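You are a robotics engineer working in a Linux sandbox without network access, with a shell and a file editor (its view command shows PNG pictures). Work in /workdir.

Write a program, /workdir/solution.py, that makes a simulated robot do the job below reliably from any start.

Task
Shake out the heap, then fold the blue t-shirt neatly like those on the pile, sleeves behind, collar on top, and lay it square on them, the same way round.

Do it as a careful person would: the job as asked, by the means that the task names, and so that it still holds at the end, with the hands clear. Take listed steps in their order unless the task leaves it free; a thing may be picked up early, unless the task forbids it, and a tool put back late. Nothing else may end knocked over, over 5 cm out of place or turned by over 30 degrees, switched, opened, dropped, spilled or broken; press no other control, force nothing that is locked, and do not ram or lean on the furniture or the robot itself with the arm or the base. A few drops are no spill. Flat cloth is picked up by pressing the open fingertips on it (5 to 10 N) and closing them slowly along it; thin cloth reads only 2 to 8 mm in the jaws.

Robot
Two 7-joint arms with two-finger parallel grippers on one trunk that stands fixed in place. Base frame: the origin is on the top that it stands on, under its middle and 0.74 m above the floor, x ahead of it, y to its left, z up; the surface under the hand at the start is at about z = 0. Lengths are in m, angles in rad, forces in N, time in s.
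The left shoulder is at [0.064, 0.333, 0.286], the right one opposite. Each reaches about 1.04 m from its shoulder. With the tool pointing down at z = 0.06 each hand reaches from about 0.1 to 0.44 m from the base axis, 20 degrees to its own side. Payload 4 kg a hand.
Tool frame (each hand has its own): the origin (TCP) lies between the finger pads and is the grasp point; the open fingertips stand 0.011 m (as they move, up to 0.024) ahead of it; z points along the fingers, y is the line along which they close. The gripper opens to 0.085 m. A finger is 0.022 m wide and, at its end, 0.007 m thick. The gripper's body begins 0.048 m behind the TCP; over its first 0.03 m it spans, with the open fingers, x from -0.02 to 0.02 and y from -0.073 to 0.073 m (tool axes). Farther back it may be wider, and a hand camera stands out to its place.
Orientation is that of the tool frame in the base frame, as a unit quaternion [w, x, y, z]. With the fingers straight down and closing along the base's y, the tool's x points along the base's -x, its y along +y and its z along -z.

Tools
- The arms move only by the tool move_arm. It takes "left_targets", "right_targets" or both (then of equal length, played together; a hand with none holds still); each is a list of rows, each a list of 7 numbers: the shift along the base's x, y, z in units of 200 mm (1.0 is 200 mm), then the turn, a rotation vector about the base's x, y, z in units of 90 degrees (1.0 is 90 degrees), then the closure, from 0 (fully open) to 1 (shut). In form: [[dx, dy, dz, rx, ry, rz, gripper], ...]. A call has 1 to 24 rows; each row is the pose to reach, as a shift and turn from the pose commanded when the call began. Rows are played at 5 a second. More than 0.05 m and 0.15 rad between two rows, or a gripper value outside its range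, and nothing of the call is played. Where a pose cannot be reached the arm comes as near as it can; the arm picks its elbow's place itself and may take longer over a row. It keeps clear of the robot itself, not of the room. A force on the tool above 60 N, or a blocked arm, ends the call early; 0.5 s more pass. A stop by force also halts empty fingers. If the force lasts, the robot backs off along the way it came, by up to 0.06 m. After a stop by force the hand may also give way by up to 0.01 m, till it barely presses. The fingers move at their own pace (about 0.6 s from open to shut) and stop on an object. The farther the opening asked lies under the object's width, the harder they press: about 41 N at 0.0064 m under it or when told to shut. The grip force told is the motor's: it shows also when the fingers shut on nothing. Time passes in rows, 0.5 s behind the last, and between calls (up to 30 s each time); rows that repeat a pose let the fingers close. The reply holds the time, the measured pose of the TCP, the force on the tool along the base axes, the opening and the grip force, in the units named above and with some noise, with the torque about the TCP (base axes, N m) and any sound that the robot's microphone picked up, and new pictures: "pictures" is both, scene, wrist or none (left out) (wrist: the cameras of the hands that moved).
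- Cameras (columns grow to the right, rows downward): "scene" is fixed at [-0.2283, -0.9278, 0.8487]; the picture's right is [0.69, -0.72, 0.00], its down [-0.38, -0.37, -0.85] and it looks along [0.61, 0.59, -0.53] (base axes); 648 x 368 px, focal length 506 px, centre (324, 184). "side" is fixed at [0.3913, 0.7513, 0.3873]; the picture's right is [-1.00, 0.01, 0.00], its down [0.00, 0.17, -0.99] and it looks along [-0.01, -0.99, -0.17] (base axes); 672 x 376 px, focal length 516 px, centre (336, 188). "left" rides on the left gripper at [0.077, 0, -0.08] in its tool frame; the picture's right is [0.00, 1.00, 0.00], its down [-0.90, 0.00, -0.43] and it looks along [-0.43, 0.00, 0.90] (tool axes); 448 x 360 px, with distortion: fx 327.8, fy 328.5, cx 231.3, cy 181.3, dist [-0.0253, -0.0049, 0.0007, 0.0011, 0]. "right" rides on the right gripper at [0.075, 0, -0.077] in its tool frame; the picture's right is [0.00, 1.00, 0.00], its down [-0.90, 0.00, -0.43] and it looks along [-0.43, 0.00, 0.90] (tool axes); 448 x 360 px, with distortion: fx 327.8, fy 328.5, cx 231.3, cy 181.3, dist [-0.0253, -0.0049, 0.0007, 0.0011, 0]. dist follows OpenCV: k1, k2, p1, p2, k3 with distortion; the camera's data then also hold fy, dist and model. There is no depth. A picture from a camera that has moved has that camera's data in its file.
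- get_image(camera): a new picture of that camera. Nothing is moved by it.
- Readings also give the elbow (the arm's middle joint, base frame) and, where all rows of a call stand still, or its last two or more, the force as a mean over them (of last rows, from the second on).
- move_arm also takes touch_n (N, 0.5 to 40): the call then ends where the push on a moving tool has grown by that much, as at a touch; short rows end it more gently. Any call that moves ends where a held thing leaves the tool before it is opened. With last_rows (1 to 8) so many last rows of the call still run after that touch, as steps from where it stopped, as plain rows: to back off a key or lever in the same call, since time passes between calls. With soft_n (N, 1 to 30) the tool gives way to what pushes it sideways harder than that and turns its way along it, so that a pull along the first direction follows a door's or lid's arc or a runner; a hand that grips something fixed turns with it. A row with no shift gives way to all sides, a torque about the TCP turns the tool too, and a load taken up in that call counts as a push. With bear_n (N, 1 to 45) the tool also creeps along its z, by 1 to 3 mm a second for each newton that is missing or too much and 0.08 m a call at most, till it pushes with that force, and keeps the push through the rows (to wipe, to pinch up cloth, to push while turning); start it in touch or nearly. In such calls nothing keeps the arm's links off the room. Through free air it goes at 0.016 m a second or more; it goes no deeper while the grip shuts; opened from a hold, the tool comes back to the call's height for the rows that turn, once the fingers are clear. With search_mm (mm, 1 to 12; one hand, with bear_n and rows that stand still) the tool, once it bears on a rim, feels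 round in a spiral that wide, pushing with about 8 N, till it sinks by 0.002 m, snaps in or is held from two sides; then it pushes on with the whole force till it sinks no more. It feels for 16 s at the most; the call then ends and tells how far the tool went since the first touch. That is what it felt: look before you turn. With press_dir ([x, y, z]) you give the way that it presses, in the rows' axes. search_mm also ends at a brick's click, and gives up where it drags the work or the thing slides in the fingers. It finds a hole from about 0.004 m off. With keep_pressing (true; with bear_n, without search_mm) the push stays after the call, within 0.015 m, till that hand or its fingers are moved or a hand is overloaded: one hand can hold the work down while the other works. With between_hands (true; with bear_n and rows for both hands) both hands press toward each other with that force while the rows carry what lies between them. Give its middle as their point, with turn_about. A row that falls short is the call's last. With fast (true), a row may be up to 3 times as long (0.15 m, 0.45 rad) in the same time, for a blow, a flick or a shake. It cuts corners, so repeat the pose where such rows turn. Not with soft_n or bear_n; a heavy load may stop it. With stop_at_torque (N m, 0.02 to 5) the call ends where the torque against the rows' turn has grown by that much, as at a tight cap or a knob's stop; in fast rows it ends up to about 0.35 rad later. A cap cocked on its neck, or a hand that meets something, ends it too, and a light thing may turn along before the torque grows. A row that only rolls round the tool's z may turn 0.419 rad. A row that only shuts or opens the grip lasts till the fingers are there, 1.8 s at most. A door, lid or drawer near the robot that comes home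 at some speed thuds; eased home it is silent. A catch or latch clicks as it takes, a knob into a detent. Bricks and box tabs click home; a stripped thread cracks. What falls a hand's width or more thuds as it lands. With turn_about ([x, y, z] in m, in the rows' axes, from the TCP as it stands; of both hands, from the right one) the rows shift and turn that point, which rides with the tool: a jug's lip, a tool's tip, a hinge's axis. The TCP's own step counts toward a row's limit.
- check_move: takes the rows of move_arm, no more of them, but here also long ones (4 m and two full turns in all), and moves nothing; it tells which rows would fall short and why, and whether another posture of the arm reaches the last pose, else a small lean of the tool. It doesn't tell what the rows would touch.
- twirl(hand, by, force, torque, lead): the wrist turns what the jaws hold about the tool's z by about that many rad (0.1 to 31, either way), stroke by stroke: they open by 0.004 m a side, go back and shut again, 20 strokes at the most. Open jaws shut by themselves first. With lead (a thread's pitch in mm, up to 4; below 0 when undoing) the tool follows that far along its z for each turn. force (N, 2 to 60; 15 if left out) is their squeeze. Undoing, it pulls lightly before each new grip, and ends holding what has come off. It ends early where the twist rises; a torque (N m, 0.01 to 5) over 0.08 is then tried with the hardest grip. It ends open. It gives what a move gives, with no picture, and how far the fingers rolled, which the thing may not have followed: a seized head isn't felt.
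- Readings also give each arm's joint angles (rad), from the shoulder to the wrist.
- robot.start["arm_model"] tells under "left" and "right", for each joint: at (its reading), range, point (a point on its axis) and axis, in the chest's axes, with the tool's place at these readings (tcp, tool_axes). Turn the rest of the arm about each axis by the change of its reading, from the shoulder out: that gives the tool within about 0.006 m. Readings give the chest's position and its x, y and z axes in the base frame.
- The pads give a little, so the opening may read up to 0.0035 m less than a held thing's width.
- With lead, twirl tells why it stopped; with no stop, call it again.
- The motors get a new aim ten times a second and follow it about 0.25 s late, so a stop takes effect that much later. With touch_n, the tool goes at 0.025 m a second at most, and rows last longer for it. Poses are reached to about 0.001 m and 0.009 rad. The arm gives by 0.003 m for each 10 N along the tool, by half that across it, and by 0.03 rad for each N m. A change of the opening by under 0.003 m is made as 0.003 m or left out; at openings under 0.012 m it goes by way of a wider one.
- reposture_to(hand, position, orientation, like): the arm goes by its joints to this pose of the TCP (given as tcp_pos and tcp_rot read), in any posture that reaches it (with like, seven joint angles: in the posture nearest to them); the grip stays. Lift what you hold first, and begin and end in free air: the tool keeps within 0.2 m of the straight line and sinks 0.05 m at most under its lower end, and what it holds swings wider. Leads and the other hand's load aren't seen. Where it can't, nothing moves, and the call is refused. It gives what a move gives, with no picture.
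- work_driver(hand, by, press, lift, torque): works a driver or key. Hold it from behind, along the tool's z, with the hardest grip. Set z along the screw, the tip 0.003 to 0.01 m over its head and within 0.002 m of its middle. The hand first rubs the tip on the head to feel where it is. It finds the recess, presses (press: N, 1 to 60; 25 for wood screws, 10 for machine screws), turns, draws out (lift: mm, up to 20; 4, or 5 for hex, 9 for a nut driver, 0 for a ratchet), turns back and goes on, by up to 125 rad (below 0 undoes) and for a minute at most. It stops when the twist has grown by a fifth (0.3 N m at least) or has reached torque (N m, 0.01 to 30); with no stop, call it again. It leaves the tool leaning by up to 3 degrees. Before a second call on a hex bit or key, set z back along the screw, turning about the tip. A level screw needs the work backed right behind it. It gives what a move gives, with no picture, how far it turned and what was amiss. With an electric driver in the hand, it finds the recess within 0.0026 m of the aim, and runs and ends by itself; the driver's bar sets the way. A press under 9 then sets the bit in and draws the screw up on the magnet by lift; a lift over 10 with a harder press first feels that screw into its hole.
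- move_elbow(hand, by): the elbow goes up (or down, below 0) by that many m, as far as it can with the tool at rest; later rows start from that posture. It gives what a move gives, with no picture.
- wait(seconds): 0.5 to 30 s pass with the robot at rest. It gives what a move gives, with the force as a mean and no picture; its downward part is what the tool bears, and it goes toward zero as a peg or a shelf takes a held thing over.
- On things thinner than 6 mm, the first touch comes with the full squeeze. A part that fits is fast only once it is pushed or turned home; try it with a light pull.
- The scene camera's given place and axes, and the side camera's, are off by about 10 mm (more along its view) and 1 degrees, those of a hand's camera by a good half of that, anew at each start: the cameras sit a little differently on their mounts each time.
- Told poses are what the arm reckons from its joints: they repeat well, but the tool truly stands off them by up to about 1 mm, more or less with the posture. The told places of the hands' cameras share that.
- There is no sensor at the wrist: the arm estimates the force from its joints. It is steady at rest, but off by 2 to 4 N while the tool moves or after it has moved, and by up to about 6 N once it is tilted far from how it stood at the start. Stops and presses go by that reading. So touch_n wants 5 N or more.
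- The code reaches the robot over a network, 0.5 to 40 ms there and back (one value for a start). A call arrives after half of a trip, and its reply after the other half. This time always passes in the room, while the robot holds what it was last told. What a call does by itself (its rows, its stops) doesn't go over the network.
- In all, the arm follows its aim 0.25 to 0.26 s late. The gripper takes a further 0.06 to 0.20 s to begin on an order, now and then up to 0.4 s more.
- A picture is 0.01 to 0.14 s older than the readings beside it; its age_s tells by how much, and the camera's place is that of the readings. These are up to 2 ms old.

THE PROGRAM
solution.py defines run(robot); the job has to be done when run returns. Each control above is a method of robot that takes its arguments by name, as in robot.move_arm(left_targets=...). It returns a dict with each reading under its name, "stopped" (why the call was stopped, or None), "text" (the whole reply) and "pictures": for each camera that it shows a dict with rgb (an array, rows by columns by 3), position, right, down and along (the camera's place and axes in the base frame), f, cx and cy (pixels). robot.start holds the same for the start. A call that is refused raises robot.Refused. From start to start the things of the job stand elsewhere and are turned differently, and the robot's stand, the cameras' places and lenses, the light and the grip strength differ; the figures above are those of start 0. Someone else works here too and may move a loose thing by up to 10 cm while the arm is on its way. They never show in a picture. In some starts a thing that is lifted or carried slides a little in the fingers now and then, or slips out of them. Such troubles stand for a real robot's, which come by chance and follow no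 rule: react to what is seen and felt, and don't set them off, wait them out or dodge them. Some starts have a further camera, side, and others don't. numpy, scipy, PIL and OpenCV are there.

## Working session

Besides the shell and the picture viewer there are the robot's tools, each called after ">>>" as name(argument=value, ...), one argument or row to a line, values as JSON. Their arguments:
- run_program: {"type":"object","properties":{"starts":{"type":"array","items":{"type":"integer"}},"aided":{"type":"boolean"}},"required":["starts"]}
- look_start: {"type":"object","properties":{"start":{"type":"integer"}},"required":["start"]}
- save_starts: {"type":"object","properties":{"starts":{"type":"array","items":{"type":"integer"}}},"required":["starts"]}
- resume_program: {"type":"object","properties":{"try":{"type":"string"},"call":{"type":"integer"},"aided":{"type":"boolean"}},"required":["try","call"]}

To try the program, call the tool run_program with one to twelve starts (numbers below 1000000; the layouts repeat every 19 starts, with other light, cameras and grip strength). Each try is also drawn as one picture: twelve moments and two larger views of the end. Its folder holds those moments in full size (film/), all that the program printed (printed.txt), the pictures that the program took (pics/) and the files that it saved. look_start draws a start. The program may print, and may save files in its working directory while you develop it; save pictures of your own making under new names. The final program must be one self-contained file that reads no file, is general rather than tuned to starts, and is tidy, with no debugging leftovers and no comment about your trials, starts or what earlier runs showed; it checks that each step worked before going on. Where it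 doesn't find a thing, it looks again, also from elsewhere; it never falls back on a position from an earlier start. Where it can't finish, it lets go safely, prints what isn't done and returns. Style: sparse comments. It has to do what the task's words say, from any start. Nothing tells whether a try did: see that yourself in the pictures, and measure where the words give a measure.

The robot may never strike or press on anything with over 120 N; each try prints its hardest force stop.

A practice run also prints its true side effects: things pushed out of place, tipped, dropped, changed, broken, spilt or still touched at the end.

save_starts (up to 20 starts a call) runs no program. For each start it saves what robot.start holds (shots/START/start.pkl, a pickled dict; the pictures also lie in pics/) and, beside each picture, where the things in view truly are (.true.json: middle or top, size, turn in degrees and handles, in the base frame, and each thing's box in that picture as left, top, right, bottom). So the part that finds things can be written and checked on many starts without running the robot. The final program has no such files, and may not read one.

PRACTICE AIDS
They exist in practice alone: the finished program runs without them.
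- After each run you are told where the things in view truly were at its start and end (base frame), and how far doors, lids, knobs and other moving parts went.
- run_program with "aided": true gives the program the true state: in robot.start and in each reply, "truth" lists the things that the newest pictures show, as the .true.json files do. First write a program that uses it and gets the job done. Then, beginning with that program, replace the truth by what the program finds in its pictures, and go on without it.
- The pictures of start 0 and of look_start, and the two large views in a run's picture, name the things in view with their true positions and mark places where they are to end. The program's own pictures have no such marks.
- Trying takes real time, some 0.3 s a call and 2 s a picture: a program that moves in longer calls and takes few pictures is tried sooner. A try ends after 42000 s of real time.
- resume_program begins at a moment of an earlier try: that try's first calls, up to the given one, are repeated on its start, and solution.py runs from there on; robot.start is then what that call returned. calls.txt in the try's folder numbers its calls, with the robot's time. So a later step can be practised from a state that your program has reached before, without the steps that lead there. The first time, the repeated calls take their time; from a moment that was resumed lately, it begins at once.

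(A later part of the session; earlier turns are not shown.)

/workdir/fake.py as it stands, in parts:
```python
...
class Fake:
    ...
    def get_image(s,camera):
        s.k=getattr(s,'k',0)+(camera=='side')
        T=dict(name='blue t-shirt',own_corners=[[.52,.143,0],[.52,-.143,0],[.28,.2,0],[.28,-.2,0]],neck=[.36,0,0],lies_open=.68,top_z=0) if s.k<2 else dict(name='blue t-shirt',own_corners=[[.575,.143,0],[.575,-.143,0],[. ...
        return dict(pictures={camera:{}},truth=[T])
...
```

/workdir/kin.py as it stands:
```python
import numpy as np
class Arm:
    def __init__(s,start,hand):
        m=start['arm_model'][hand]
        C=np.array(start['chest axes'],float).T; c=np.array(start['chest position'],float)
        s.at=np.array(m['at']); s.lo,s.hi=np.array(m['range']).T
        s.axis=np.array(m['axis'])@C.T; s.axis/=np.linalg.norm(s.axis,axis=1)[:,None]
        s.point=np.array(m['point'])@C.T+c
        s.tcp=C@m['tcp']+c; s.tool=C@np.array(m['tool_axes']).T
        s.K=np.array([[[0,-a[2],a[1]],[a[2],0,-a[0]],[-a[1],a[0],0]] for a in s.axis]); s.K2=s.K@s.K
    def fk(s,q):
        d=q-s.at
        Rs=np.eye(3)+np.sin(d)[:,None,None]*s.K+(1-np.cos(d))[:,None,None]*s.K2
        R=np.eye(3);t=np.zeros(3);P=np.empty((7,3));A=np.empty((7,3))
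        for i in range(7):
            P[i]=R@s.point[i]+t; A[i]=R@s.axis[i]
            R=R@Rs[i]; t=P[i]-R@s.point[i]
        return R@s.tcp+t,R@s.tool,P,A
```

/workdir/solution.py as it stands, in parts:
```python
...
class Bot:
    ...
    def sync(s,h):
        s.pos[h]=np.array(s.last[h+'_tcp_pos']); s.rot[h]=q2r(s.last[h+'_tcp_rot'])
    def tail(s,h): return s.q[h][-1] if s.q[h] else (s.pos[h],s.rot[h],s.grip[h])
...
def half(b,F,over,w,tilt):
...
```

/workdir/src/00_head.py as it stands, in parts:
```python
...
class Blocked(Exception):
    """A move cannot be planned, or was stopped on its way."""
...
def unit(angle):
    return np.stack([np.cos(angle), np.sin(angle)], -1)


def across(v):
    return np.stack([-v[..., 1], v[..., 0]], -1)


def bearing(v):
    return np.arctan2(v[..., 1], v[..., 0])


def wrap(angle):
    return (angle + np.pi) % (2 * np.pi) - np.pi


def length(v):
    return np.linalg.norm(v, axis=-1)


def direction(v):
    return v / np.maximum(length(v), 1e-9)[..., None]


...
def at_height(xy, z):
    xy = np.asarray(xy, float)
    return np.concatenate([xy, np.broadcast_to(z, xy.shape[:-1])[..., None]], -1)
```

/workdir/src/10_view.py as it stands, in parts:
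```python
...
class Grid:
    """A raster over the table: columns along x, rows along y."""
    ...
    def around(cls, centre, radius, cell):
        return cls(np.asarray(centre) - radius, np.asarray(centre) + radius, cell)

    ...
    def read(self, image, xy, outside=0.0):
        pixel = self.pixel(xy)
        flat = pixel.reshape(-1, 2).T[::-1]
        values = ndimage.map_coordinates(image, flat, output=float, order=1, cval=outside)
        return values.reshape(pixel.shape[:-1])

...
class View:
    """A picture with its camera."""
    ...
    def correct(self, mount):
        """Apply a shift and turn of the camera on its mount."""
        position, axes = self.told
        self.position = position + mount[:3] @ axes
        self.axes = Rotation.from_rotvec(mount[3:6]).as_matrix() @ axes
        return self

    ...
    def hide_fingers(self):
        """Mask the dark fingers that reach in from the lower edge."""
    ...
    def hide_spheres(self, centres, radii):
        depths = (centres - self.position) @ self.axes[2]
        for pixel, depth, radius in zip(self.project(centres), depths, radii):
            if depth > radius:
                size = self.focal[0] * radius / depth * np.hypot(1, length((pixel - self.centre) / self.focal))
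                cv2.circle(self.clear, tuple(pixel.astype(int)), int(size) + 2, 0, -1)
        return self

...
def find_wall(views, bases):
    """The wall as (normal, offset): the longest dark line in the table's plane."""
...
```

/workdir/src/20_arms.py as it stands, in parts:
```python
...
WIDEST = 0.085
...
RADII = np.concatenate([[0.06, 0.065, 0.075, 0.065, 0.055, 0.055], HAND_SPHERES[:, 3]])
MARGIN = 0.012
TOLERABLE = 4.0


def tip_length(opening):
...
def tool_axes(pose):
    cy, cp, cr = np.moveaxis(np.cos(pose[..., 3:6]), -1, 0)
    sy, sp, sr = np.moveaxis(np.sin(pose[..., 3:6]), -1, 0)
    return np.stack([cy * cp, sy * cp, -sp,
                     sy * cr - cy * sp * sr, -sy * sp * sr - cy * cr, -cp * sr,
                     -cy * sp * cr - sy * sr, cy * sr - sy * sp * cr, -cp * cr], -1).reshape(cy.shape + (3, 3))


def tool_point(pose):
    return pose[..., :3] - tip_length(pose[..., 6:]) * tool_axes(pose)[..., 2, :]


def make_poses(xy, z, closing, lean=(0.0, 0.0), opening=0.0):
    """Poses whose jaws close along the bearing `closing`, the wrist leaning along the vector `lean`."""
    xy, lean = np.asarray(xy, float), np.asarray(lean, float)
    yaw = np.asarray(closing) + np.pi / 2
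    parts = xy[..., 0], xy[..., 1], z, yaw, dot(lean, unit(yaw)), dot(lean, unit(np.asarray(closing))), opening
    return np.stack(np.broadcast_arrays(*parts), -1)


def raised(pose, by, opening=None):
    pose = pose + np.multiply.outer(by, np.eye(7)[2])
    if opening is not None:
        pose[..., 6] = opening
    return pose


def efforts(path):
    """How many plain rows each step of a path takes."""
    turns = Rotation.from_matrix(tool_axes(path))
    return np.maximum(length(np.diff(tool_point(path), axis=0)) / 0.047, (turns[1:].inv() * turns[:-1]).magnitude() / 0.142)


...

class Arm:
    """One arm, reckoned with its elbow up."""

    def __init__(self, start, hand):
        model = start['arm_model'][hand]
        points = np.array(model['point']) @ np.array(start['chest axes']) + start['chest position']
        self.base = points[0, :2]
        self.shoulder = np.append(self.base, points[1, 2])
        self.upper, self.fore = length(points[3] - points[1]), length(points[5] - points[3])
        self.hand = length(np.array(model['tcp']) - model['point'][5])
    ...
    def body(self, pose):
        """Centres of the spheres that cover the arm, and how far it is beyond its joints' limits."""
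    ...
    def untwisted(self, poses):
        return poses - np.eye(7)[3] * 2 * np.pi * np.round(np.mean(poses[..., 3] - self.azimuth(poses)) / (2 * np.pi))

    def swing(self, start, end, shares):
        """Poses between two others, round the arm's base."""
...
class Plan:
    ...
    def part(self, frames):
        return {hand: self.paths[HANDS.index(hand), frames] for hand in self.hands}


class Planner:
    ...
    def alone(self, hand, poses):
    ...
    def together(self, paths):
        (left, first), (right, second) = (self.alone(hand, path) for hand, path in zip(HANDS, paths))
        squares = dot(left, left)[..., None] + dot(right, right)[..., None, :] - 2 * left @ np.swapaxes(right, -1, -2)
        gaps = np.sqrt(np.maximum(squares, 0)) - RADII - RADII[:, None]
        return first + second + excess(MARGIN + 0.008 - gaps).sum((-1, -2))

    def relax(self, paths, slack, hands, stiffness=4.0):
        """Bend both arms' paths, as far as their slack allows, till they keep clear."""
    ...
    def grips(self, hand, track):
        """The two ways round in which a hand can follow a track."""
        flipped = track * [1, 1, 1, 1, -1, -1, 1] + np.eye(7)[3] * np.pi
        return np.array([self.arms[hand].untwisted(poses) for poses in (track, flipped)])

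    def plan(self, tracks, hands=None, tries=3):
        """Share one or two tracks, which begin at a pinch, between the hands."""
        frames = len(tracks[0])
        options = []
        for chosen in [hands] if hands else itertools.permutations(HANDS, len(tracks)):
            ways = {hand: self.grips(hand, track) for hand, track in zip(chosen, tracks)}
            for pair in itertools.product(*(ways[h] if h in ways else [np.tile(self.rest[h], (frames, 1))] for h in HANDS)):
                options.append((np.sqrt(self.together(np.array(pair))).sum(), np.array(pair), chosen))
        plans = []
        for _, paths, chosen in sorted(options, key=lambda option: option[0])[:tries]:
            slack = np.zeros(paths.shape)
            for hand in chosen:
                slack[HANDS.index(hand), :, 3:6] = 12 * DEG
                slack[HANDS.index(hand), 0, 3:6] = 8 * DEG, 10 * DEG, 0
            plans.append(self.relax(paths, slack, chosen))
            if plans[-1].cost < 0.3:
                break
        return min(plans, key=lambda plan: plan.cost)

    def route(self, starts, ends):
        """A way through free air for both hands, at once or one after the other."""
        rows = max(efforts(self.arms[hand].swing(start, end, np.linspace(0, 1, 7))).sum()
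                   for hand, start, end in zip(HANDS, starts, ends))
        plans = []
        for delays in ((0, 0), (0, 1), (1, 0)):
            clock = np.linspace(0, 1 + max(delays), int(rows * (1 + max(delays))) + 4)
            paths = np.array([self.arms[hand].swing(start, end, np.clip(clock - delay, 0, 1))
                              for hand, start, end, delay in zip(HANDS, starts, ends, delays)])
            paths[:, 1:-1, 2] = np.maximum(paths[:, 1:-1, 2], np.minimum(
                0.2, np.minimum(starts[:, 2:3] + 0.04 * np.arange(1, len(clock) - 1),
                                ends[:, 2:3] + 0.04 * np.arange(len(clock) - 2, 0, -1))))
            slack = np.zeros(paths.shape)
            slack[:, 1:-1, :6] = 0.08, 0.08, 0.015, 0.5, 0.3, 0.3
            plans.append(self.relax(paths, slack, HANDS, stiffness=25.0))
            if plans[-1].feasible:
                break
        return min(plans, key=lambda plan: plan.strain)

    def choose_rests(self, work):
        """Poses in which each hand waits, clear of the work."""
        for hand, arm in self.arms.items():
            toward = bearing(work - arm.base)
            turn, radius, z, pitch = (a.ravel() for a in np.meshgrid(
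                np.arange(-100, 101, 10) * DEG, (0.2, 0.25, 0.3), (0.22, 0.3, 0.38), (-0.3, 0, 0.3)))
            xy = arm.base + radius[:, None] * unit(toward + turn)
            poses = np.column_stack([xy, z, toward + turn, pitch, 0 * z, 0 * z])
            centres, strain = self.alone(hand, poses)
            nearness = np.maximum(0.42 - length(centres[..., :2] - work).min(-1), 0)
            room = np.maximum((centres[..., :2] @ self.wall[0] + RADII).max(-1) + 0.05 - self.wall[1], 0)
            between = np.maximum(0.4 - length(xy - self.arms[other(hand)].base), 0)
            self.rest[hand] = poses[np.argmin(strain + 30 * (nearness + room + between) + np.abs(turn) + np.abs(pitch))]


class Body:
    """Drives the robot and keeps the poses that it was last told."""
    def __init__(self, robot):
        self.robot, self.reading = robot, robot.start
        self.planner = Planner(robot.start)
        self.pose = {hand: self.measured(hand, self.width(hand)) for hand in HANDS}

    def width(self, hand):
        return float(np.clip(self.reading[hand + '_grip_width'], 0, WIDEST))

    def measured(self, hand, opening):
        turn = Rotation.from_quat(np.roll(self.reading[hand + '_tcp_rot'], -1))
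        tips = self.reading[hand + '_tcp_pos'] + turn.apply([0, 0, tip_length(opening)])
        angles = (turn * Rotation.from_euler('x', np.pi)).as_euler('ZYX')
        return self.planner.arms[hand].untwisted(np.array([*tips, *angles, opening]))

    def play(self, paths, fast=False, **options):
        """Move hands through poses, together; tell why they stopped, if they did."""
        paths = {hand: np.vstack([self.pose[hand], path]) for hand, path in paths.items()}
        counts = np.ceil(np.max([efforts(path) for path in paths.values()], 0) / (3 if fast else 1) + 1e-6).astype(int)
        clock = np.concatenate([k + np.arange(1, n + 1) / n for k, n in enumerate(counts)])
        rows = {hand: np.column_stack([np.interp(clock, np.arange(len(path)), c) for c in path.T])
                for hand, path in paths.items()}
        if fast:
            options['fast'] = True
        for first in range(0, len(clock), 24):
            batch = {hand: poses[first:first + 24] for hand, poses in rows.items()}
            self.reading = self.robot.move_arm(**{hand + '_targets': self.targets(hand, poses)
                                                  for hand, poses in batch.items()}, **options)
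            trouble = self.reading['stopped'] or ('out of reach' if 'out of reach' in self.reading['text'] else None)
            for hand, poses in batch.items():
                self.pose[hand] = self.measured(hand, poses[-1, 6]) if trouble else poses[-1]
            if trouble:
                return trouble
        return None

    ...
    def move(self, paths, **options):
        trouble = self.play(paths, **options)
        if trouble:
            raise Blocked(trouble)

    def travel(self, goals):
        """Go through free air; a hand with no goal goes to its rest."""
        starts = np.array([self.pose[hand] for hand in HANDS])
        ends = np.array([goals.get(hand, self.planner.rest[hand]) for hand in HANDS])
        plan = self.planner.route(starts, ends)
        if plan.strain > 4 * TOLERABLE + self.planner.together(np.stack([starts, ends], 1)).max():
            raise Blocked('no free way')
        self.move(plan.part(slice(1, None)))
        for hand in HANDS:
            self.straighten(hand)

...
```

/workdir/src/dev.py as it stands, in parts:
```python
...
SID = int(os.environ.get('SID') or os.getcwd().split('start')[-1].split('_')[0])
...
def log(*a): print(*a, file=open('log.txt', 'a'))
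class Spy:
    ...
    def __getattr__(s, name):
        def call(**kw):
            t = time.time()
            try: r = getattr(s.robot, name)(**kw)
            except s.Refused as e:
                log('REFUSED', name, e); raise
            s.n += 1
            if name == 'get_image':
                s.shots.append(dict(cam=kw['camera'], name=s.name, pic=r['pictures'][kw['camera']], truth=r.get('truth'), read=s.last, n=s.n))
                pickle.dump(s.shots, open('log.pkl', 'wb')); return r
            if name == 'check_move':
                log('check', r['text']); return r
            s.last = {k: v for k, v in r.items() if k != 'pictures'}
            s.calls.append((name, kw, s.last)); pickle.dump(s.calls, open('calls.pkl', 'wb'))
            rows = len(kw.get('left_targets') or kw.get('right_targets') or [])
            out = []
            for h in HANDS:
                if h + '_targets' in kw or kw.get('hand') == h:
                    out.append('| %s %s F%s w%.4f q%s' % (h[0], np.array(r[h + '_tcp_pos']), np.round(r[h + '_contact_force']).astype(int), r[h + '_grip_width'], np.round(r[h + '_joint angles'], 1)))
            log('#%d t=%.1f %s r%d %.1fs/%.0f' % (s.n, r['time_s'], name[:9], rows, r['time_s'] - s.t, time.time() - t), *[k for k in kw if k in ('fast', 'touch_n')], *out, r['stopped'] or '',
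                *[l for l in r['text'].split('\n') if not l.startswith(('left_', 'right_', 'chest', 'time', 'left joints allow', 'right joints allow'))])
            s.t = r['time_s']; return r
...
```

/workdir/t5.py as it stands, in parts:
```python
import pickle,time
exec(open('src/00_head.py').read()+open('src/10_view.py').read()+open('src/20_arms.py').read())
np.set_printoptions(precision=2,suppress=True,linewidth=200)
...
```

```bash
cd /workdir; python3 - <<'E'
s=open('src/20_arms.py').read()
old=s[s.index("    def plan(self, tracks"):s.index("    def route(self")]
new='''    def sketch(self, tracks, hands=None):
        """Ways to share one or two tracks between the hands, as (rough cost, paths, hands), best first."""
        frames = np.arange(len(tracks[0]))
        tilts = np.zeros((len(TILTS), 1, len(frames), 7))
        tilts[..., 4:6] = TILTS[:, None, None]
        tilts[:, :, 0, 5] = 0
        ways = {}
        for hand in hands or HANDS:
            poses = np.concatenate([self.grips(hand, track) for track in tracks])
            price = dot(tilts, tilts) / (12 * DEG) ** 2
            best = (soften(self.alone(hand, poses + tilts)[1]) + price).argmin(0)
            ways[hand] = list(zip(poses, poses + tilts[best, 0, frames], price[best, 0, frames].mean(1)))
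        options = []
        for chosen in [hands] if hands else itertools.permutations(HANDS, len(tracks)):
            lists = [ways[hand][2 * chosen.index(hand):][:2] if hand in chosen else
                     [(np.tile(self.rest[hand], (len(frames), 1)),) * 2 + (0,)] for hand in HANDS]
            options += [(*map(np.array, zip(*pair)), chosen) for pair in itertools.product(*lists)]
        strains = soften(self.together(np.stack([option[1] for option in options], 1))).mean(1)
        return sorted(((strain + prices.sum(), paths, chosen)
                       for strain, (paths, _, prices, chosen) in zip(strains, options)), key=lambda option: option[0])

    def plan(self, tracks, hands=None, tries=3):
        """Paths along one or two tracks, which begin at a pinch."""
        plans = []
        for _, paths, chosen in self.sketch(tracks, hands)[:tries]:
            slack = np.zeros(paths.shape)
            for hand in chosen:
                slack[HANDS.index(hand), :, 3:6] = 12 * DEG
                slack[HANDS.index(hand), 0, 3:6] = 8 * DEG, 10 * DEG, 0
            plans.append(self.relax(paths, slack, chosen))
            if plans[-1].cost < 0.3:
                break
        return min(plans, key=lambda plan: plan.cost)

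'''
s=s.replace(old,new)
s=s.replace("TOLERABLE = 4.0\n","TOLERABLE = 4.0\nTILTS = np.vstack([[0, 0], 14 * DEG * unit(np.arange(4) * 90 * DEG), 28 * DEG * unit(np.arange(8) * 45 * DEG)])\n")
s=s.replace("class Arm:\n","def soften(strain):\n    return 2 * np.sqrt(strain + 1) - 2\n\n\nclass Arm:\n")
s=s.replace("""            if plans[-1].feasible:
                break
        return min(plans, key=lambda plan: plan.strain)
""","""            if plans[-1].strain < TOLERABLE + given:
                break
        plan = min(plans, key=lambda plan: plan.strain)
        if plan.strain > 4 * TOLERABLE + given:
            raise Blocked('no free way')
        return plan
""")
s=s.replace("""        plans = []
        for delays in""","""        plans, given = [], self.together(np.stack([starts, ends], 1)).max()
        for delays in""")
s=s.replace("""        plan = self.planner.route(starts, ends)
        if plan.strain > 4 * TOLERABLE + self.planner.together(np.stack([starts, ends], 1)).max():
            raise Blocked('no free way')
        self.move(plan.part(slice(1, None)))
""","""        self.move(self.planner.route(starts, ends).part(slice(1, None)))
""")
s=s.replace("np.arange(-100, 101, 10)","np.arange(-70, 71, 10)")
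s=s.replace("""        self.pose = {hand: self.measured(hand, self.width(hand)) for hand in HANDS}
""","""        self.pose = {}
        for hand, arm in self.planner.arms.items():
            yaw = bearing(robot.start[hand + '_tcp_pos'][:2] - arm.base) + arm.sense * robot.start[hand + '_joint angles'][6]
            self.pose[hand] = self.measured(hand, yaw, self.width(hand))
""")
s=s.replace("def measured(self, hand, opening):","def measured(self, hand, near_yaw, opening):")
s=s.replace("""        angles = (turn * Rotation.from_euler('x', np.pi)).as_euler('ZYX')
        return self.planner.arms[hand].untwisted(np.array([*tips, *angles, opening]))
""","""        yaw, pitch, roll = (turn * Rotation.from_euler('x', np.pi)).as_euler('ZYX')
        return np.array([*tips, near_yaw + wrap(yaw - near_yaw), pitch, roll, opening])
""")
s=s.replace("self.measured(hand, poses[-1, 6]) if","self.measured(hand, poses[-1, 3], poses[-1, 6]) if")
s=s.rstrip('\n')+'''

    def pinch(self, plan, press=None):
        """Come down on the cloth and close the fingers along it; tell what each hand then holds."""
        first, second = plan.part(0), plan.part(1)
        for hand in plan.hands:
            second[hand][3:6] = first[hand][3:6]
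            for pose in first[hand], second[hand]:
                pose[2] += 0.009 * abs(np.sin(pose[4]))
        self.travel({hand: raised(pose, 0.11) for hand, pose in first.items()})
        if press:
            self.move({hand: raised(pose, 0.03) for hand, pose in first.items()})
            self.play({hand: raised(pose, np.array([0.02, 0.01, -0.002])) for hand, pose in first.items()}, touch_n=press)
            for hand in plan.hands:
                first[hand][2] = second[hand][2] = self.pose[hand][2]
        else:
            self.move({hand: raised(pose, np.array([0.018, 0])) for hand, pose in first.items()})
        self.move({hand: np.linspace(first[hand], second[hand], self.closing_rows + 1)[1:] for hand in plan.hands})
        return [self.width(hand) for hand in plan.hands]

    closing_rows = 3

    def let_go(self, hands, opening):
        """Open the fingers and draw back along them."""
        self.move({hand: raised(self.pose[hand], 0.002 + opening / 2 * abs(np.sin(self.pose[hand][5])), opening) for hand in hands})
        paths = {}
        for hand in hands:
            clear = self.pose[hand] - np.append(0.03 * tool_axes(self.pose[hand])[2], np.zeros(4))
            paths[hand] = raised(clear, np.array([0.015, 0.06]))
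        self.move(paths)


'''
open('src/20_arms.py','w').write(s)
E
cat > src/30_eye.py <<'E'
# ---------------------------------------------------------------- looking

class Eye:
    """The right hand's camera."""

    def __init__(self, body):
        self.body, self.mount = body, np.zeros(6)
        self.lens = View(body.robot.start['pictures']['right'])
        axes = tool_axes(body.pose['right'])
        self.offset = axes @ (self.lens.position - tool_point(body.pose['right']))
        self.turn = self.lens.axes @ axes.T

    def snap(self):
        view = View(self.body.robot.get_image(camera='right')['pictures']['right']).correct(self.mount)
        return view.hide_fingers().hide_spheres(self.body.planner.arms['left'].body(self.body.pose['left'])[0], RADII)

    def vantages(self, target, heights):
        """Poses within reach from which the target lies ahead of the fingers."""
        planner = self.body.planner
        yaw, pitch, roll, z, aim = (a.ravel() for a in np.meshgrid(
            np.arange(-180, 180, 15) * DEG, (-0.3, -0.1, 0.1, 0.3), (-0.25, 0, 0.25), heights, (0.1, 0.3)))
        poses = np.column_stack([0 * z, 0 * z, z, yaw, pitch, roll, z * 0 + WIDEST])
        ray = np.einsum('nj,nji->ni', at_height(np.column_stack([0 * aim, -aim]), 1.0) @ self.turn, tool_axes(poses))
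        camera = tool_point(poses) + self.offset @ tool_axes(poses)
        poses[:, :2] = target - (camera - ray * (camera[:, 2:] / ray[:, 2:]))[:, :2]
        azimuth = planner.arms['right'].azimuth(poses)
        poses[:, 3] = azimuth + wrap(yaw - azimuth)
        strain = planner.together((planner.rest['left'], poses))
        usable = strain < strain.min() + 0.5
        return poses[usable], -direction(ray)[usable, 2]

    def sees(self, poses, points):
        axes = tool_axes(poses)
        camera = tool_point(poses) + self.offset @ axes
        local = (at_height(points, 0.0) - camera[:, None]) @ np.swapaxes(self.turn @ axes, 1, 2)
        x, y = np.moveaxis(local[..., :2] / np.maximum(local[..., 2:], 1e-3), -1, 0)
        return (np.abs(x) < 0.62) & (y > -0.51) & ((y < 0.06) | (np.abs(x) < 0.19) & (y < 0.4))

    def look(self, points, heights=(0.36, 0.44), most=3, least=1):
        """Pictures that together show all the points."""
        poses, steepness = self.vantages(points.mean(0), heights)
        seen, open_points, views = self.sees(poses, points), np.ones(len(points)), []
        novelty = np.ones(len(poses))
        while len(views) < most and (len(views) < least or open_points.any()):
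            way = np.abs(poses[:, 3] - self.body.pose['right'][3])
            k = np.argmax((seen @ (open_points + 0.3)) / len(points) + 0.8 * steepness - 0.02 * way - 0.2 * poses[:, 2] + 0.3 * novelty)
            self.body.travel({'right': poses[k]})
            views.append(self.snap())
            open_points *= ~seen[k]
            novelty = np.minimum(novelty, np.abs(wrap(poses[:, 3] - poses[k, 3])) / 2)
        return views


def disc(centre, radius):
    points = Grid.around(centre, radius, radius / 6).xy.reshape(-1, 2) + radius / 12
    return points[length(points - centre) < radius]


E
cat > e5.py <<'E'
HALF, LONG = 0.143, 0.385
A=np.array
@dataclass
class Frame:
    hem: np.ndarray
    axis: np.ndarray
    def at(self,u,v): return self.hem+np.multiply.outer(u,across(self.axis))+np.multiply.outer(v,self.axis)
def hang_tracks(points, inwards, closings, opening, end, heading, span, drop, lead=0.04, z=-0.001):
    """Lift by two points, shake, lay down while going along heading; points[0] ends on heading's left."""
    shut=points+inwards*opening/2
    chord=shut[0]-shut[1]; a0=bearing(chord); turn=wrap(bearing(across(heading))-a0)
    start=end-heading*(drop+lead); top=drop+.07
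    s=A([0,.12,.4,.7,1,1,1,1,1,1,1])
    back=A([drop+lead]*7+[.45*drop,.025,0,0])[:len(s)]
    mids=shut.mean(0)+s[:,None]*(start-shut.mean(0))+np.outer(drop+lead-back,heading)
    zs=A([0.05,.14,.6*top+.05,.9*top,top,top-.08,drop+.025,.55*drop,.05,.012,.012])
    halves=(length(chord)+s*(span-length(chord)))[:,None]/2*unit(a0+s*turn)
    tracks=[]
    for k,sign in enumerate((1,-1)):
        rest=wrap(2*(bearing(heading)-closings[k]-turn))/2
        tracks.append(np.vstack([make_poses([points[k],shut[k]],z,closings[k],opening=A([opening,0])),
            make_poses(mids+sign*halves,zs,closings[k]+s*(turn+rest))[:-1]]))
    return tracks
def fold_track(point,line,inward,closing,opening,shift,tilt,height,z0=-.001,z1=.012,short=.012,n=7,tilt0=0,pitch=0):
    shut=point+shift; d=(line-shut)@inward; t=np.linspace(0,1,n)[1:]
    xy=shut+np.outer((d-short/2)*(1-np.cos(np.pi*t)),inward)
    return np.vstack([make_poses([point,shut],z0,closing,inward*tilt0,A([opening,0])),
        make_poses(xy,z1*t+height*d*np.sin(np.pi*t),closing,np.outer(tilt0+(tilt-tilt0)*t,inward))])
def side_tracks(F,sg,corner,sleeve,mode='perp',w=.03,tilt=20,fh=.08,fs=.085,tilt0=0):
    o=sg*across(F.axis); perp=mode=='perp'; ins=.012 if perp else .006
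    c=bearing(o if perp else F.axis); sh=-o*w/2*perp
    return [fold_track(p,F.at(sg*f,0),-o,c,w,sh,tilt*DEG,.7,tilt0=tilt0*DEG) for p,f in((corner-o*ins+F.axis*(.018 if perp else .025),fh),(sleeve-o*(ins+.012)-F.axis*.012,fs))]
def half_tracks(F,L,over=0,w=.04,tilt=15):
    d=-F.axis if over else F.axis; v=L-.025 if over else .013
    return [fold_track(F.at(u,v),F.at(0,L/2),d,bearing(d),w,d*w/2,tilt*DEG,.65,.001,.022,(0 if over else .01)+.005,10) for u in(.063,-.063)]
def carry_track(arm,p,i,w,fin,d,z=.047):
    """grasp at p, the rest lies along i; ends at fin having moved along d"""
    c=bearing(i); a=np.vstack([make_poses([p,p],.002,c,opening=A([w,0])),make_poses([p+i*.03,p+i*.09],A([.08,.24]),c)])
    b=make_poses([fin-d*.16,fin-d*.09,fin-d*.02,fin],A([.24,.15,z+.03,z]),0.)
    daz=arm.azimuth(b[0])-arm.azimuth(a[-1]); b[:,3]=a[-1,3]+daz+wrap(bearing(d)-c-daz)
    n=int(efforts(arm.swing(a[-1],b[0],np.linspace(0,1,7))).sum())+2
    return np.vstack([a,arm.swing(a[-1],b[0],np.linspace(0,1,n)[1:-1]),b])
OUTLINE=A([[s*u,v] for s in(1,-1) for u,v in((0,0),(.07,0),(HALF,0),(HALF,.07),(HALF,.14),(.165,.205),(.205,.275),(.125,.35),(.05,.385),(0,.38),(.07,.1),(.07,.25))])
def room(P,pile,xy):
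    """distance of table points from anything in the way"""
    n,o=P.wall; t=across(n); c,e=pile
    q=np.abs(np.stack([(xy-c)@e,(xy-c)@across(e)],-1))-[.1,.09]
    known=np.vstack([P.posts[:3,:2],c]); 
    return np.min([o-xy@n,(length(xy[...,None,:]-P.posts[:3,:2])-P.posts[:3,2]).min(-1),length(np.maximum(q,0))-.012,
        xy@n-(known@n).min()+.04,xy@t-(known@t).min()+.08,(known@t).max()+.08-xy@t],0)
def hem_tracks(F0,sg,F,w=.03,lead=.04,corners=None):
    pts=F0.at(A([sg,-sg])*(HALF-.015),A([.013,.013])) if corners is None else corners
    return hang_tracks(pts,A([F0.axis]*2),[bearing(F0.axis)]*2,w,F.at(0,.018),-F.axis,length(pts[0]-pts[1])+.005,.365,lead)
def fold_cost(P,pile,F,limit=1e9):
    cost=(np.maximum(.035-room(P,pile,F.at(*OUTLINE.T)),0).max()/.012)**2
    for make,idx in [(lambda:hem_tracks(F,-1,F),[6,9,11])]+[(lambda sg=sg:side_tracks(F,sg,F.at(sg*HALF,0),F.at(sg*.205,.275)),[0,4,7]) for sg in(1,-1)]+[(lambda:half_tracks(F,LONG),[0,5,10])]:
        if cost>limit: break
        cost+=P.sketch([t[idx] for t in make()])[0][0]
    return cost
def best_places(P,pile):
    res=[]
    C=Grid((0,-.4),(.6,.4),.04).xy.reshape(-1,2); C=C[room(P,pile,C)>.14]
    for a in np.arange(0,360,15)*DEG:
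        best=(60,None)
        for c in sorted(C,key=lambda c:length(c-[.32,0])):
            F=Frame(c-unit(a)*LONG/2,unit(a))
            if room(P,pile,F.at(*OUTLINE.T)).min()<-.005: continue
            k=fold_cost(P,pile,F,best[0])
            if k<best[0]: best=k,F
        if best[1]: res.append(best)
    return sorted(res,key=lambda r:r[0])
E
cat > t6.py <<'E'
import pickle,time,glob,json,sys
exec(''.join(open(f).read() for f in sorted(glob.glob('src/[0-3]*.py')))+open('e5.py').read())
np.set_printoptions(precision=2,suppress=True,linewidth=200)
W=pickle.load(open('walls.pkl','rb'))
def things(i):
    T={}
    for f in glob.glob(f'shots/{i}/pics/*.true.json'):
        j=json.load(open(f)); j=j if isinstance(j,list) else j.get('things',j)
        for t in j: T[t['name'],tuple(t['centre'])]=t
    return list(T.values())
def setup(i):
    s=pickle.load(open(f'shots/{i}/start.pkl','rb'))
    class R: start=s
    b=Body(R); P=b.planner; P.wall=W[i]
    p=[t for t in things(i) if t['name'].startswith('folded')]
    p=max(p,key=lambda t:t['centre'][2]) if p else dict(centre=[-.14,-.38],yaw=-90)
    return b,P,(A(p['centre'][:2]),unit((p['yaw']+90)*DEG))
if __name__=='__main__':
  for i in map(int,sys.argv[1:]):
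    b,P,pile=setup(i); t=time.time()
    r=best_places(P,pile)
    print(i,'%.0fs'%(time.time()-t),*['%.1f:%d°%s'%(c,bearing(F.axis)/DEG,F.at(0,LONG/2)) for c,F in r[:9]])
E
python3 t6.py 0 1 2 4 6 10
```

```text
0 11s 18.1:-165°[0.36 0.04] 18.1:165°[ 0.36 -0.04] 18.9:-149°[0.36 0.12] 18.9:150°[ 0.36 -0.12] 20.1:119°[0.36 0.08] 20.1:-120°[ 0.36 -0.08] 21.4:-105°[0.4 0. ] 21.6:105°[0.4 0. ] 22.5:135°[ 0.36 -0.12]
1 1s 40.0:180°[0.24 0.  ] 53.3:-59°[0.24 0.  ] 56.6:59°[ 0.2  -0.08]
2 1s 36.2:180°[ 0.28 -0.04] 41.1:119°[0.28 0.  ] 43.6:-165°[ 0.28 -0.04] 46.2:-59°[0.24 0.  ] 54.9:59°[ 0.2  -0.08] 57.1:45°[ 0.28 -0.04] 58.5:105°[0.28 0.  ] 59.2:90°[0.24 0.  ] 59.4:-75°[0.28 0.  ]
4 6s 13.3:150°[ 0.4  -0.16] 19.0:165°[ 0.32 -0.08] 19.4:135°[ 0.4  -0.12] 22.7:-120°[ 0.32 -0.08] 24.2:-135°[ 0.32 -0.12] 25.8:180°[ 0.32 -0.08] 27.2:-149°[ 0.32 -0.08] 30.6:45°[ 0.28 -0.12] 32.0:105°[ 0.36 -0.12]
6 0s
10 1s 37.3:180°[0.24 0.  ] 40.4:165°[0.28 0.  ] 44.7:-59°[0.24 0.  ] 48.5:45°[ 0.28 -0.04] 49.0:-165°[ 0.28 -0.04] 50.2:59°[0.24 0.  ] 53.3:105°[0.28 0.  ] 58.0:-75°[0.24 0.04] 59.1:119°[0.2  0.08]
```

```bash
cd /workdir; cat > t7.py <<'E'
from t6 import *
def detail(P,paths):
    k=P.together(paths).argmax(); (l,a),(r,b)=[P.alone(h,p[k]) for h,p in zip(HANDS,paths)]
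    g=length(l[:,None]-r)-RADII-RADII[:,None]; i,j=np.unravel_index(g.argmin(),g.shape)
    return 'k%d L%.0f/%.0f R%.0f/%.0f gap%.3f(%d,%d)'%(k,a,P.arms['left'].body(paths[0,k])[1],b,P.arms['right'].body(paths[1,k])[1],g.min(),i,j)
for i,a,c in((0,180,(.38,0)),(1,180,(.24,0)),(1,135,(.32,0)),(4,150,(.4,-.16))):
    b,P,pile=setup(i); F=Frame(A(c)-unit(a*DEG)*LONG/2,unit(a*DEG)); print(i,a,'room %.3f'%room(P,pile,F.at(*OUTLINE.T)).min())
    for nm,tr in [('hem',hem_tracks(F,-1,F))]+[(m+str(sg),side_tracks(F,sg,F.at(sg*HALF,0),F.at(sg*.205,.275),m)) for m in('perp','par') for sg in(1,-1)]+[('half',half_tracks(F,LONG)),('over',half_tracks(F,LONG,1))]:
        t=time.time(); s=P.sketch(tr)[0]; p=P.plan(tr)
        print('  %-7s sk %.1f cost %.1f strain %.1f'%(nm,s[0],p.cost,p.strain),p.hands[0],detail(P,p.paths),'pinch',(p.paths[:,0,4]/DEG).round(),'%.1fs'%(time.time()-t))
E
python3 t7.py
```

```text
0 180 room 0.074
  hem     sk 0.0 cost 0.0 strain 0.0 left k0 L0/0 R0/0 gap0.073(11,12) pinch [0. 0.] 0.0s
  perp1   sk 0.0 cost 0.0 strain 0.0 left k0 L0/0 R0/0 gap0.037(11,11) pinch [0. 0.] 0.0s
  perp-1  sk 0.0 cost 0.0 strain 0.0 left k0 L0/0 R0/0 gap0.039(1,4) pinch [0. 0.] 0.0s
  par1    sk 0.0 cost 0.0 strain 0.0 left k0 L0/0 R0/0 gap0.099(4,5) pinch [0. 0.] 0.0s
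  par-1   sk 0.0 cost 0.0 strain 0.0 left k0 L0/0 R0/0 gap0.040(1,4) pinch [0. 0.] 0.0s
  half    sk 24.5 cost 1.2 strain 0.1 right k10 L0/0 R0/0 gap0.019(12,12) pinch [9. 9.] 0.3s
  over    sk 25.0 cost 1.1 strain 0.0 right k0 L0/0 R0/0 gap0.020(12,12) pinch [9. 9.] 0.2s
1 180 room 0.000
  hem     sk 1.6 cost 0.4 strain 0.2 left k0 L0/0 R0/0 gap0.020(11,11) pinch [12. -2.] 0.2s
  perp1   sk 0.1 cost 0.0 strain 0.0 right k7 L0/0 R0/0 gap0.068(11,12) pinch [0. 0.] 0.1s
  perp-1  sk 0.4 cost 0.4 strain 0.2 left k0 L0/0 R0/0 gap0.021(0,5) pinch [11.  0.] 0.1s
  par1    sk 0.2 cost 0.0 strain 0.0 right k7 L0/0 R0/0 gap0.085(4,3) pinch [-0.  0.] 0.1s
  par-1   sk 1.7 cost 0.7 strain 0.2 left k0 L0/0 R0/0 gap0.020(0,5) pinch [11.  4.] 0.1s
  half    sk 27.0 cost 3.4 strain 1.2 right k10 L1/0 R0/0 gap0.018(12,12) pinch [ 5. 12.] 0.3s
  over    sk 34.9 cost 21.3 strain 161.6 right k0 L76/20 R77/20 gap0.011(12,12) pinch [5. 5.] 0.2s
1 135 room -0.012
  hem     sk 0.4 cost 0.0 strain 0.0 left k6 L0/0 R0/0 gap0.037(11,11) pinch [0. 0.] 0.1s
  perp1   sk 0.0 cost 0.0 strain 0.0 right k0 L0/0 R0/0 gap0.073(11,12) pinch [0. 0.] 0.0s
  perp-1  sk 8.2 cost 9.9 strain 6.2 right k0 L6/0 R0/0 gap0.023(5,6) pinch [36.  0.] 0.1s
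  par1    sk 0.0 cost 0.0 strain 0.0 right k0 L0/0 R0/0 gap0.111(14,14) pinch [0. 0.] 0.0s
  par-1   sk 3.6 cost 2.5 strain 0.3 right k1 L0/0 R0/0 gap0.114(14,13) pinch [26.  4.] 0.1s
  half    sk 29.4 cost 4.2 strain 0.1 right k0 L0/0 R0/0 gap0.019(12,11) pinch [ 14. -20.] 0.2s
  over    sk 43.8 cost 5.3 strain 1.1 right k0 L0/0 R1/0 gap0.018(12,11) pinch [ 13. -20.] 0.2s
4 150 room 0.029
  hem     sk 1.0 cost 0.3 strain 0.5 left k0 L0/0 R0/0 gap0.054(11,11) pinch [-9.  0.] 0.2s
  perp1   sk 0.1 cost 0.0 strain 0.0 right k0 L0/0 R0/0 gap0.020(5,0) pinch [ 2. -1.] 0.0s
  perp-1  sk 0.0 cost 0.0 strain 0.0 right k0 L0/0 R0/0 gap0.037(11,11) pinch [0. 0.] 0.0s
  par1    sk 0.7 cost 0.0 strain 0.0 right k1 L0/0 R0/0 gap0.020(5,0) pinch [-1.  0.] 0.0s
  par-1   sk 0.0 cost 0.0 strain 0.0 right k0 L0/0 R0/0 gap0.111(14,13) pinch [0. 0.] 0.0s
  half    sk 17.7 cost 1.7 strain 0.2 right k0 L0/0 R0/0 gap0.023(12,12) pinch [15.  3.] 0.3s
  over    sk 21.5 cost 1.7 strain 0.2 right k0 L0/0 R0/0 gap0.019(12,12) pinch [16.  0.] 0.2s
```

```bash
cd /workdir; python3 - <<'E'
s=open('e5.py').read()
s=s.replace("n=7,tilt0=0,pitch=0)","n=7,tilt0=0,aside=0)").replace("closing,inward*tilt0,A","closing,inward*tilt0+aside,A").replace("np.outer(tilt0+(tilt-tilt0)*t,inward))","np.outer(tilt0+(tilt-tilt0)*t,inward)+aside)")
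s=s.replace("+.005,10) for u in(.063,-.063)]","+.005,10,aside=np.sign(u)*across(F.axis)*10*DEG) for u in(.063,-.063)]")
s=s.replace("best=(60,None)","best=(40,None)")
open('e5.py','w').write(s)
E
cat > e5b.py <<'E'
DRY='SID' in os.environ
def first_place(P,pile,pts,cl,finals,face=None):
    res=[]; C=Grid((0,-.4),(.6,.4),.04).xy.reshape(-1,2); C=C[room(P,pile,C)>.13]
    out=A([[s*u,v] for s in(1,-1) for u,v in((0,0),(HALF,0),(HALF,.1),(HALF,.2),(.2,.27),(.1,.28),(0,.28))])
    for a in np.arange(0,360,20)*DEG:
        Fs=[Frame(c-unit(a)*.14,unit(a)) for c in C]; rs=A([room(P,pile,F.at(*out.T)).min() for F in Fs])
        for k in np.argsort(-rs)[:4]:
            for sg in ([face] if face else (1,-1)):
                F=Fs[k]; tr=hang_tracks(pts[::sg],np.zeros((2,2)),cl[::sg],.04,F.at(0,.27),F.axis,.42,.27,.02)
                res.append((P.sketch([t[[0,4,6,9,11]] for t in tr])[0][0]+(max(.035-rs[k],0)/.012)**2,F,sg,tr))
    res.sort(key=lambda r:r[0]); best=(1e9,)
    for c,F,sg,tr in res[:25]:
        for c2,F2 in finals[:8]:
            if c+c2<best[0]:
                k=c+c2+P.sketch([t[[0,4,6,9,11]] for t in hem_tracks(F,sg,F2)])[0][0]
                if k<best[0]: best=k,F,sg,tr,F2
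    return best
class Exp:
    def __init__(s,robot):
        s.r=Spy(robot); s.b=Body(s.r); s.P=s.b.planner; s.eye=Eye(s.b)
        s.P.wall=find_wall([View(robot.start['pictures'][h]).hide_fingers() for h in HANDS],s.P.posts[:2,:2])
        s.P.choose_rests(A([.33,-.05]))
    def truth(s,name='blue t-shirt'):
        for T in [l['truth'] for l in s.r.shots[::-1]]+[s.r.start['truth']]:
            c=[t for t in T or [] if t['name']==name]
            if c: return max(c,key=lambda t:t['centre'][2])
    def side(s,name):
        s.r.name=name
        for c in('scene','side'):
            if c in s.r.start['pictures']: s.r.get_image(camera=c)
    def look(s,name,c,r,**k):
        s.r.name=name; s.eye.look(disc(c,r),**k); s.side(name); t=s.truth()
        log('LOOK',name,A(t['own_corners']).tolist(),t['neck'],t['lies_open'],t['top_z'])
    def plan(s,name,tracks,**k):
        p=s.P.plan(tracks,**k); log('PLAN',name,p.hands,'cost %.1f strain %.1f'%(p.cost,p.strain),'pitch',(p.paths[:,0,4]/DEG).round()); return p
    def hang(s,name,tracks,w,rel='drop',fling=False):
        p=s.plan(name,tracks); b=s.b; b.pinch(p)
        b.move(p.part(slice(2,7))); b.move(p.part([7,6,7,6,6]),fast=True); s.side(name+'hang')
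        if fling: b.move(p.part(slice(8,11)),fast=True); b.move(p.part([11]))
        else: b.move(p.part(slice(8,None)))
        if rel=='spread':
            d=A([*direction(p.paths[0,11,:2]-p.paths[0,9,:2])*w/4,0,0,0,0,w/2]); G={h:raised(b.pose[h],-.011) for h in HANDS}
            b.move({h:[G[h],G[h]+d,G[h]+2*d] for h in HANDS}); b.move({h:raised(b.pose[h],.09) for h in HANDS})
        else: b.let_go(HANDS,.035)
    def fold(s,name,tracks,w=.025,**k):
        p=s.plan(name,tracks,**k); b=s.b; b.pinch(p); b.move(p.part(slice(2,None))); s.side(name+'held'); b.let_go(HANDS,w)
    def frame(s,F):
        if DRY: return F,F.at(A([-HALF,HALF]),A([0,0])),F.at(A([-.205,.205]),A([.275,.275])),LONG
        t=s.truth(); C=A(t['own_corners'])[:,:2]; m=C[:2].mean(0); n=A(t['neck'])[:2]
        return Frame(m,direction(n-m)),C[[1,0]],C[[3,2]],length(n-m)+.008
V={#  rows face  hem(lead,w,rel,fling)        side a(mode,w,tilt,fh,fs,tilt0)    side b                      half(over,w,tilt) transfer
 190:(3,-1,(.01,.03,'drop',0),  ('perp',.03,0,.085), ('perp',.03,35,.085),(0,.04,0), ('collar',.06)),
 209:(1,-1,(.06,.03,'spread',0),('par',.04,0,.085),  ('par',.04,45,.085), (0,.04,25),('fold',.05)),
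 228:(2,-1,(.06,.03,'drop',1),  ('perp',.04,35,.075),('par',.03,30,.075), (1,.04,0), ('fold',.05)),
 247:(3, 1,(.02,.04,'spread',0),('par',.04,30,.075,.085,-25), ('perp',.025,20,.075),(1,.04,25),('collar',.05)),
 266:(2, 1,(.04,.025,'drop',0), ('perp',.025,35,.075),('perp',.02,20,.075),(0,.03,25),('fold',.07)),
 285:(3,-1,(.002,.03),          ('perp',.03,35,.08), ('par',.04,35,.08),  (1,.05,20), ('fold',.06)),
 304:(3,-1,(.0045,.03),         ('par',.04,35,.08),  ('perp',.03,35,.08), (0,.04,20), ('collar',.08)),
 194:(3,None,(.03,.03,'drop',0),('perp',.03,20,.068),('perp',.04,20,.068),(0,.05,20),('collar',.045)),
 213:(2,None,(.03,.03,'drop',1),('par',.05,30,.07),  ('par',.025,30,.07), (0,.04,25), ('fold',.06)),
 197:(3,None,(.03,.03,'spread',0),('par',.03,45,.075),('par',.03,0,.075), (1,.03,30), ('fold',.04)),
 192:(3,None,(.03,.03,'drop',0),('par',.04,25,.075), ('par',.04,25,.075), (0,.04,15), ('collar',.06)),
 191:(3,None,(.03,.03,'drop',0),('perp',.03,25,.075),('perp',.03,25,.075),(0,.04,15), ('fold',.05))}
def run(robot):
    e=Exp(robot); b=e.b; P=e.P; b.closing_rows,face,s2,sa,sb,hf,tr=V[SID]
    if not e.truth('folded blue t-shirt'): e.look('pile',A([.35,-.4]),.15)
    p=e.truth('folded blue t-shirt'); pile=A(p['centre'][:2]),unit((p['yaw']+90)*DEG)
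    finals=best_places(P,pile); t=e.truth(); C=A(t['own_corners'])[:,:2]
    rot=bearing(C[3]-C[2])-bearing(A([.475-.518,-.155+.349])); tf=lambda q:C[2]+(q[0]-.518)*unit(rot)+(q[1]+.349)*across(unit(rot))
    cost,F1,sg,tracks,F=first_place(P,pile,A([tf((.465,-.158)),tf((.518,-.343))]),A([22*DEG,0])+rot,finals,face)
    log('cost',cost,F1,sg,F); P.choose_rests(F.at(0,LONG/2))
    e.hang('s1',tracks,.04); e.look('s1',F1.at(0,.14),.2,most=2)
    if DRY: hem=F1.at(A([sg,-sg])*HALF,A([0,0])); F0=F1
    else: F0,hem,sl,L=e.frame(F1)
    ax=across(direction(hem[1]-hem[0]))*sg; F0=Frame(hem.mean(0),ax); ch=direction(hem[0]-hem[1])
    if len(s2)==2:
        z,w=s2; n=F0.at(0,.17) if DRY else A(e.truth()['neck'][:2])
        e.fold('flap',[fold_track(n+ax*.012+k*ch*.1,n+ax*.095,ax,bearing(ax),w,ax*w/2,15*DEG,.7,z0=z) for k in(1,-1)])
        e.look('flap',F0.at(0,.19),.22,most=2)
        if DRY or e.truth()['lies_open']<.8 or 1:
            if not DRY: hem=e.frame(F1)[1]
            s2=(.03,.03,'drop',0)
    e.hang('s2',hem_tracks(F0,sg,F,s2[1],s2[0],hem+ax*.013-np.outer([1,-1],ch)*.015),*s2[1:]); e.look('s2',F.at(0,.19),.22,most=2)
    F,hem,sl,L=e.frame(F)
    if not DRY and e.truth()['lies_open']<.7: return
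    for k,(sg,par) in enumerate(((-1,sa),(1,sb))):
        if k and not DRY: _,hem,sl,_=e.frame(F)
        e.fold('side%d'%k,side_tracks(F,sg,hem[k],sl[k],*par)); e.look('side%d'%k,F.at(0,.19),.2,most=1)
    over=hf[0]; e.fold('half',half_tracks(F,L,*hf),.03); e.look('half',F.at(0,.1 if over else .29),.12,heights=(.25,.3),most=1)
    collar,fold=(F.hem,F.at(0,L/2+.005)) if over else (F.at(0,L),F.at(0,L/2-.005))
    p,q=(collar,fold) if tr[0]=='collar' else (fold,collar)
    i=direction(q-p); ins=.03 if tr[0]=='collar' else .018; w=tr[1]; d=pile[1]*(1 if tr[0]=='collar' else -1)
    pl=e.plan('carry',[carry_track(P.arms['right'],p+i*ins,i,w,pile[0]+d*(.095-ins-w/4),d)],hands=('right',))
    b.pinch(pl,press=9); b.move(pl.part(slice(2,4))); e.side('carry'); b.move(pl.part(slice(4,None))); b.let_go(['right'],.06)
    e.look('end',pile[0],.12,heights=(.25,.3),most=2,least=2)
E
cat > mk.sh <<'E'
cat src/[0-3]*.py src/dev.py "$@" > solution.py
E
cat > fake.py <<'E'
import sys,os,pickle,glob,json,time,numpy as np
from scipy.spatial.transform import Rotation as Rot
from kin import Arm
class Refused(Exception): pass
class Fake:
    Refused=Refused
    def __init__(s,sid):
        s.start=pickle.load(open(f'/workdir/shots/{sid%19}/start.pkl','rb')); s.t=0
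        s.wall=pickle.load(open('/workdir/walls.pkl','rb'))[sid%19]
        s.start['truth']=[t for f in glob.glob(f'/workdir/shots/{sid%19}/pics/*.true.json') for j in [json.load(open(f))] for t in (j if isinstance(j,list) else j['things'])]
        s.arm={h:Arm(s.start,h) for h in('left','right')}
        s.q={h:np.array(s.start[h+'_joint angles']) for h in s.arm}
        s.cmd={h:s.arm[h].fk(s.q[h])[:2] for h in s.arm}; s.n=0; s.msg={}
    def ik(s,h,P,R,it=3):
        a=s.arm[h];q=s.q[h]
        for _ in range(it):
            p,r,pts,ax=a.fk(q)
            J=np.vstack([np.cross(ax,p-pts).T,ax.T]); e=np.r_[P-p,Rot.from_matrix(R@r.T).as_rotvec()]
            q=q+J.T@np.linalg.solve(J@J.T+1e-3*np.eye(6),e)
        s.q[h]=q
    def reply(s):
        r=dict(stopped=None,text='',time_s=s.t,pictures={})
        for h in s.arm:
            p,R,P,A=s.arm[h].fk(s.q[h]);x,y,z,w=Rot.from_matrix(R).as_quat()
            r.update({h+'_tcp_pos':np.round(p,4).tolist(),h+'_tcp_rot':[w,x,y,z],h+'_contact_force':[0,0,0],h+'_grip_width':.005,h+'_joint angles':s.q[h].round(2).tolist(),h+'_elbow':P[3]})
        return r
    def move_arm(s,left_targets=None,right_targets=None,fast=False,**kw):
        T={h:np.array(t) for h,t in(('left',left_targets),('right',right_targets)) if t}
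        n=len(next(iter(T.values()))); assert n<=24; s.n+=1
        base=dict(s.cmd)
        for i in range(n):
            for h,t in T.items():
                P=base[h][0]+t[i,:3]*.2; R=Rot.from_rotvec(t[i,3:6]*np.pi/2).as_matrix()@base[h][1]
                k=3 if fast else 1
                assert np.linalg.norm(P-s.cmd[h][0])<=.05*k+1e-6,('step',s.n,i)
                assert np.linalg.norm(Rot.from_matrix(R@s.cmd[h][1].T).as_rotvec())<=.15*k+1e-6,('turn',s.n,i)
                s.cmd[h]=P,R; s.ik(h,P,R)
                a=s.arm[h]; over=np.maximum(s.q[h]-a.hi,a.lo-s.q[h])
                if over.max()>0: key=h[0]+'j%d'%(over.argmax()+1); s.msg[key]=max(s.msg.get(key,(0,)),(round(float(over.max()),2),s.n))
                d=s.wall[1]-a.fk(s.q[h])[2][3,:2]@s.wall[0]
                if d<.075: key=h[0]+'wall'; s.msg[key]=min(s.msg.get(key,(1,)),(round(float(d),3),s.n))
        s.t+=n*.2+.5
        return s.reply()
    def move_elbow(s,hand,by):
        a=s.arm[hand]; s.n+=1; s.t+=1.5
        for _ in range(40):
            p,r,pts,ax=a.fk(s.q[hand]); J=np.vstack([np.cross(ax,p-pts).T,ax.T]); nv=np.linalg.svd(J)[2][-1]
            g=(np.cross(ax,pts[3]-pts)[:3,2]@nv[:3]); s.q[hand]=s.q[hand]+nv*np.clip(g*5,-.05,.05); s.ik(hand,*s.cmd[hand],1)
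        return s.reply()
    def reposture_to(s,hand,position,orientation,like):
        s.q[hand]=np.array(like,float); w,x,y,z=orientation; R=Rot.from_quat([x,y,z,w]).as_matrix()
        s.ik(hand,np.array(position),R,30); s.cmd[hand]=np.array(position),R; s.t+=3; s.n+=1
        return s.reply()
    def get_image(s,camera): s.n+=1; return dict(pictures={camera:s.start['pictures'][camera]})
    def wait(s,seconds): s.t+=seconds; return s.reply()
if __name__=='__main__':
    src=open('/workdir/solution.py').read()
    for sid in map(int,sys.argv[1:]):
        d=f'/tmp/dry/{sid}'; os.makedirs(d,exist_ok=True); os.chdir(d); open('log.txt','w')
        os.environ['SID']=str(sid); g={'__name__':'__main__'}; exec(compile(src,'/workdir/solution.py','exec'),g); f=Fake(sid); t=time.time()
        try: g['run'](f)
        except Exception as e:
            import traceback; print(traceback.format_exc()[-600:])
        print(sid,sid%19,'sim %.0f s cpu %.0f'%(f.t,time.time()-t),f.msg,[' '.join(l.split()[1:2]+l.split()[-7:]).split('pitch')[0] for l in open('log.txt') if l.startswith('PLAN') and float(l.split('strain')[1].split()[0])>3])
E
sh mk.sh e5.py e5b.py; (python3 fake.py 190 209 228 247 266 285 > /tmp/a.txt &  python3 fake.py 304 194 213 197 192 191; wait; cat /tmp/a.txt)
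```

```text
304 0 sim 166 s cpu 12 {} []
194 4 sim 134 s cpu 10 {} []
213 4 sim 125 s cpu 9 {'lwall': (-0.024, 71)} []
197 7 sim 139 s cpu 10 {} []
192 2 sim 143 s cpu 9 {'lwall': (0.066, 52)} ['carry cost 1.8 strain 18.2 ']
191 1 sim 141 s cpu 9 {'lwall': (0.039, 30)} ['s1 cost 6.0 strain 3.4 ']
190 0 sim 147 s cpu 12 {} []
209 0 sim 145 s cpu 13 {} []
228 0 sim 143 s cpu 12 {} []
247 0 sim 126 s cpu 13 {'rj4': (0.04, 29)} []
266 0 sim 127 s cpu 13 {} []
285 0 sim 168 s cpu 10 {} []
```

```bash
cd /workdir; echo "Body.move = Body.play" >> e5b.py; sh mk.sh e5.py e5b.py
```

```text
(no output)
```

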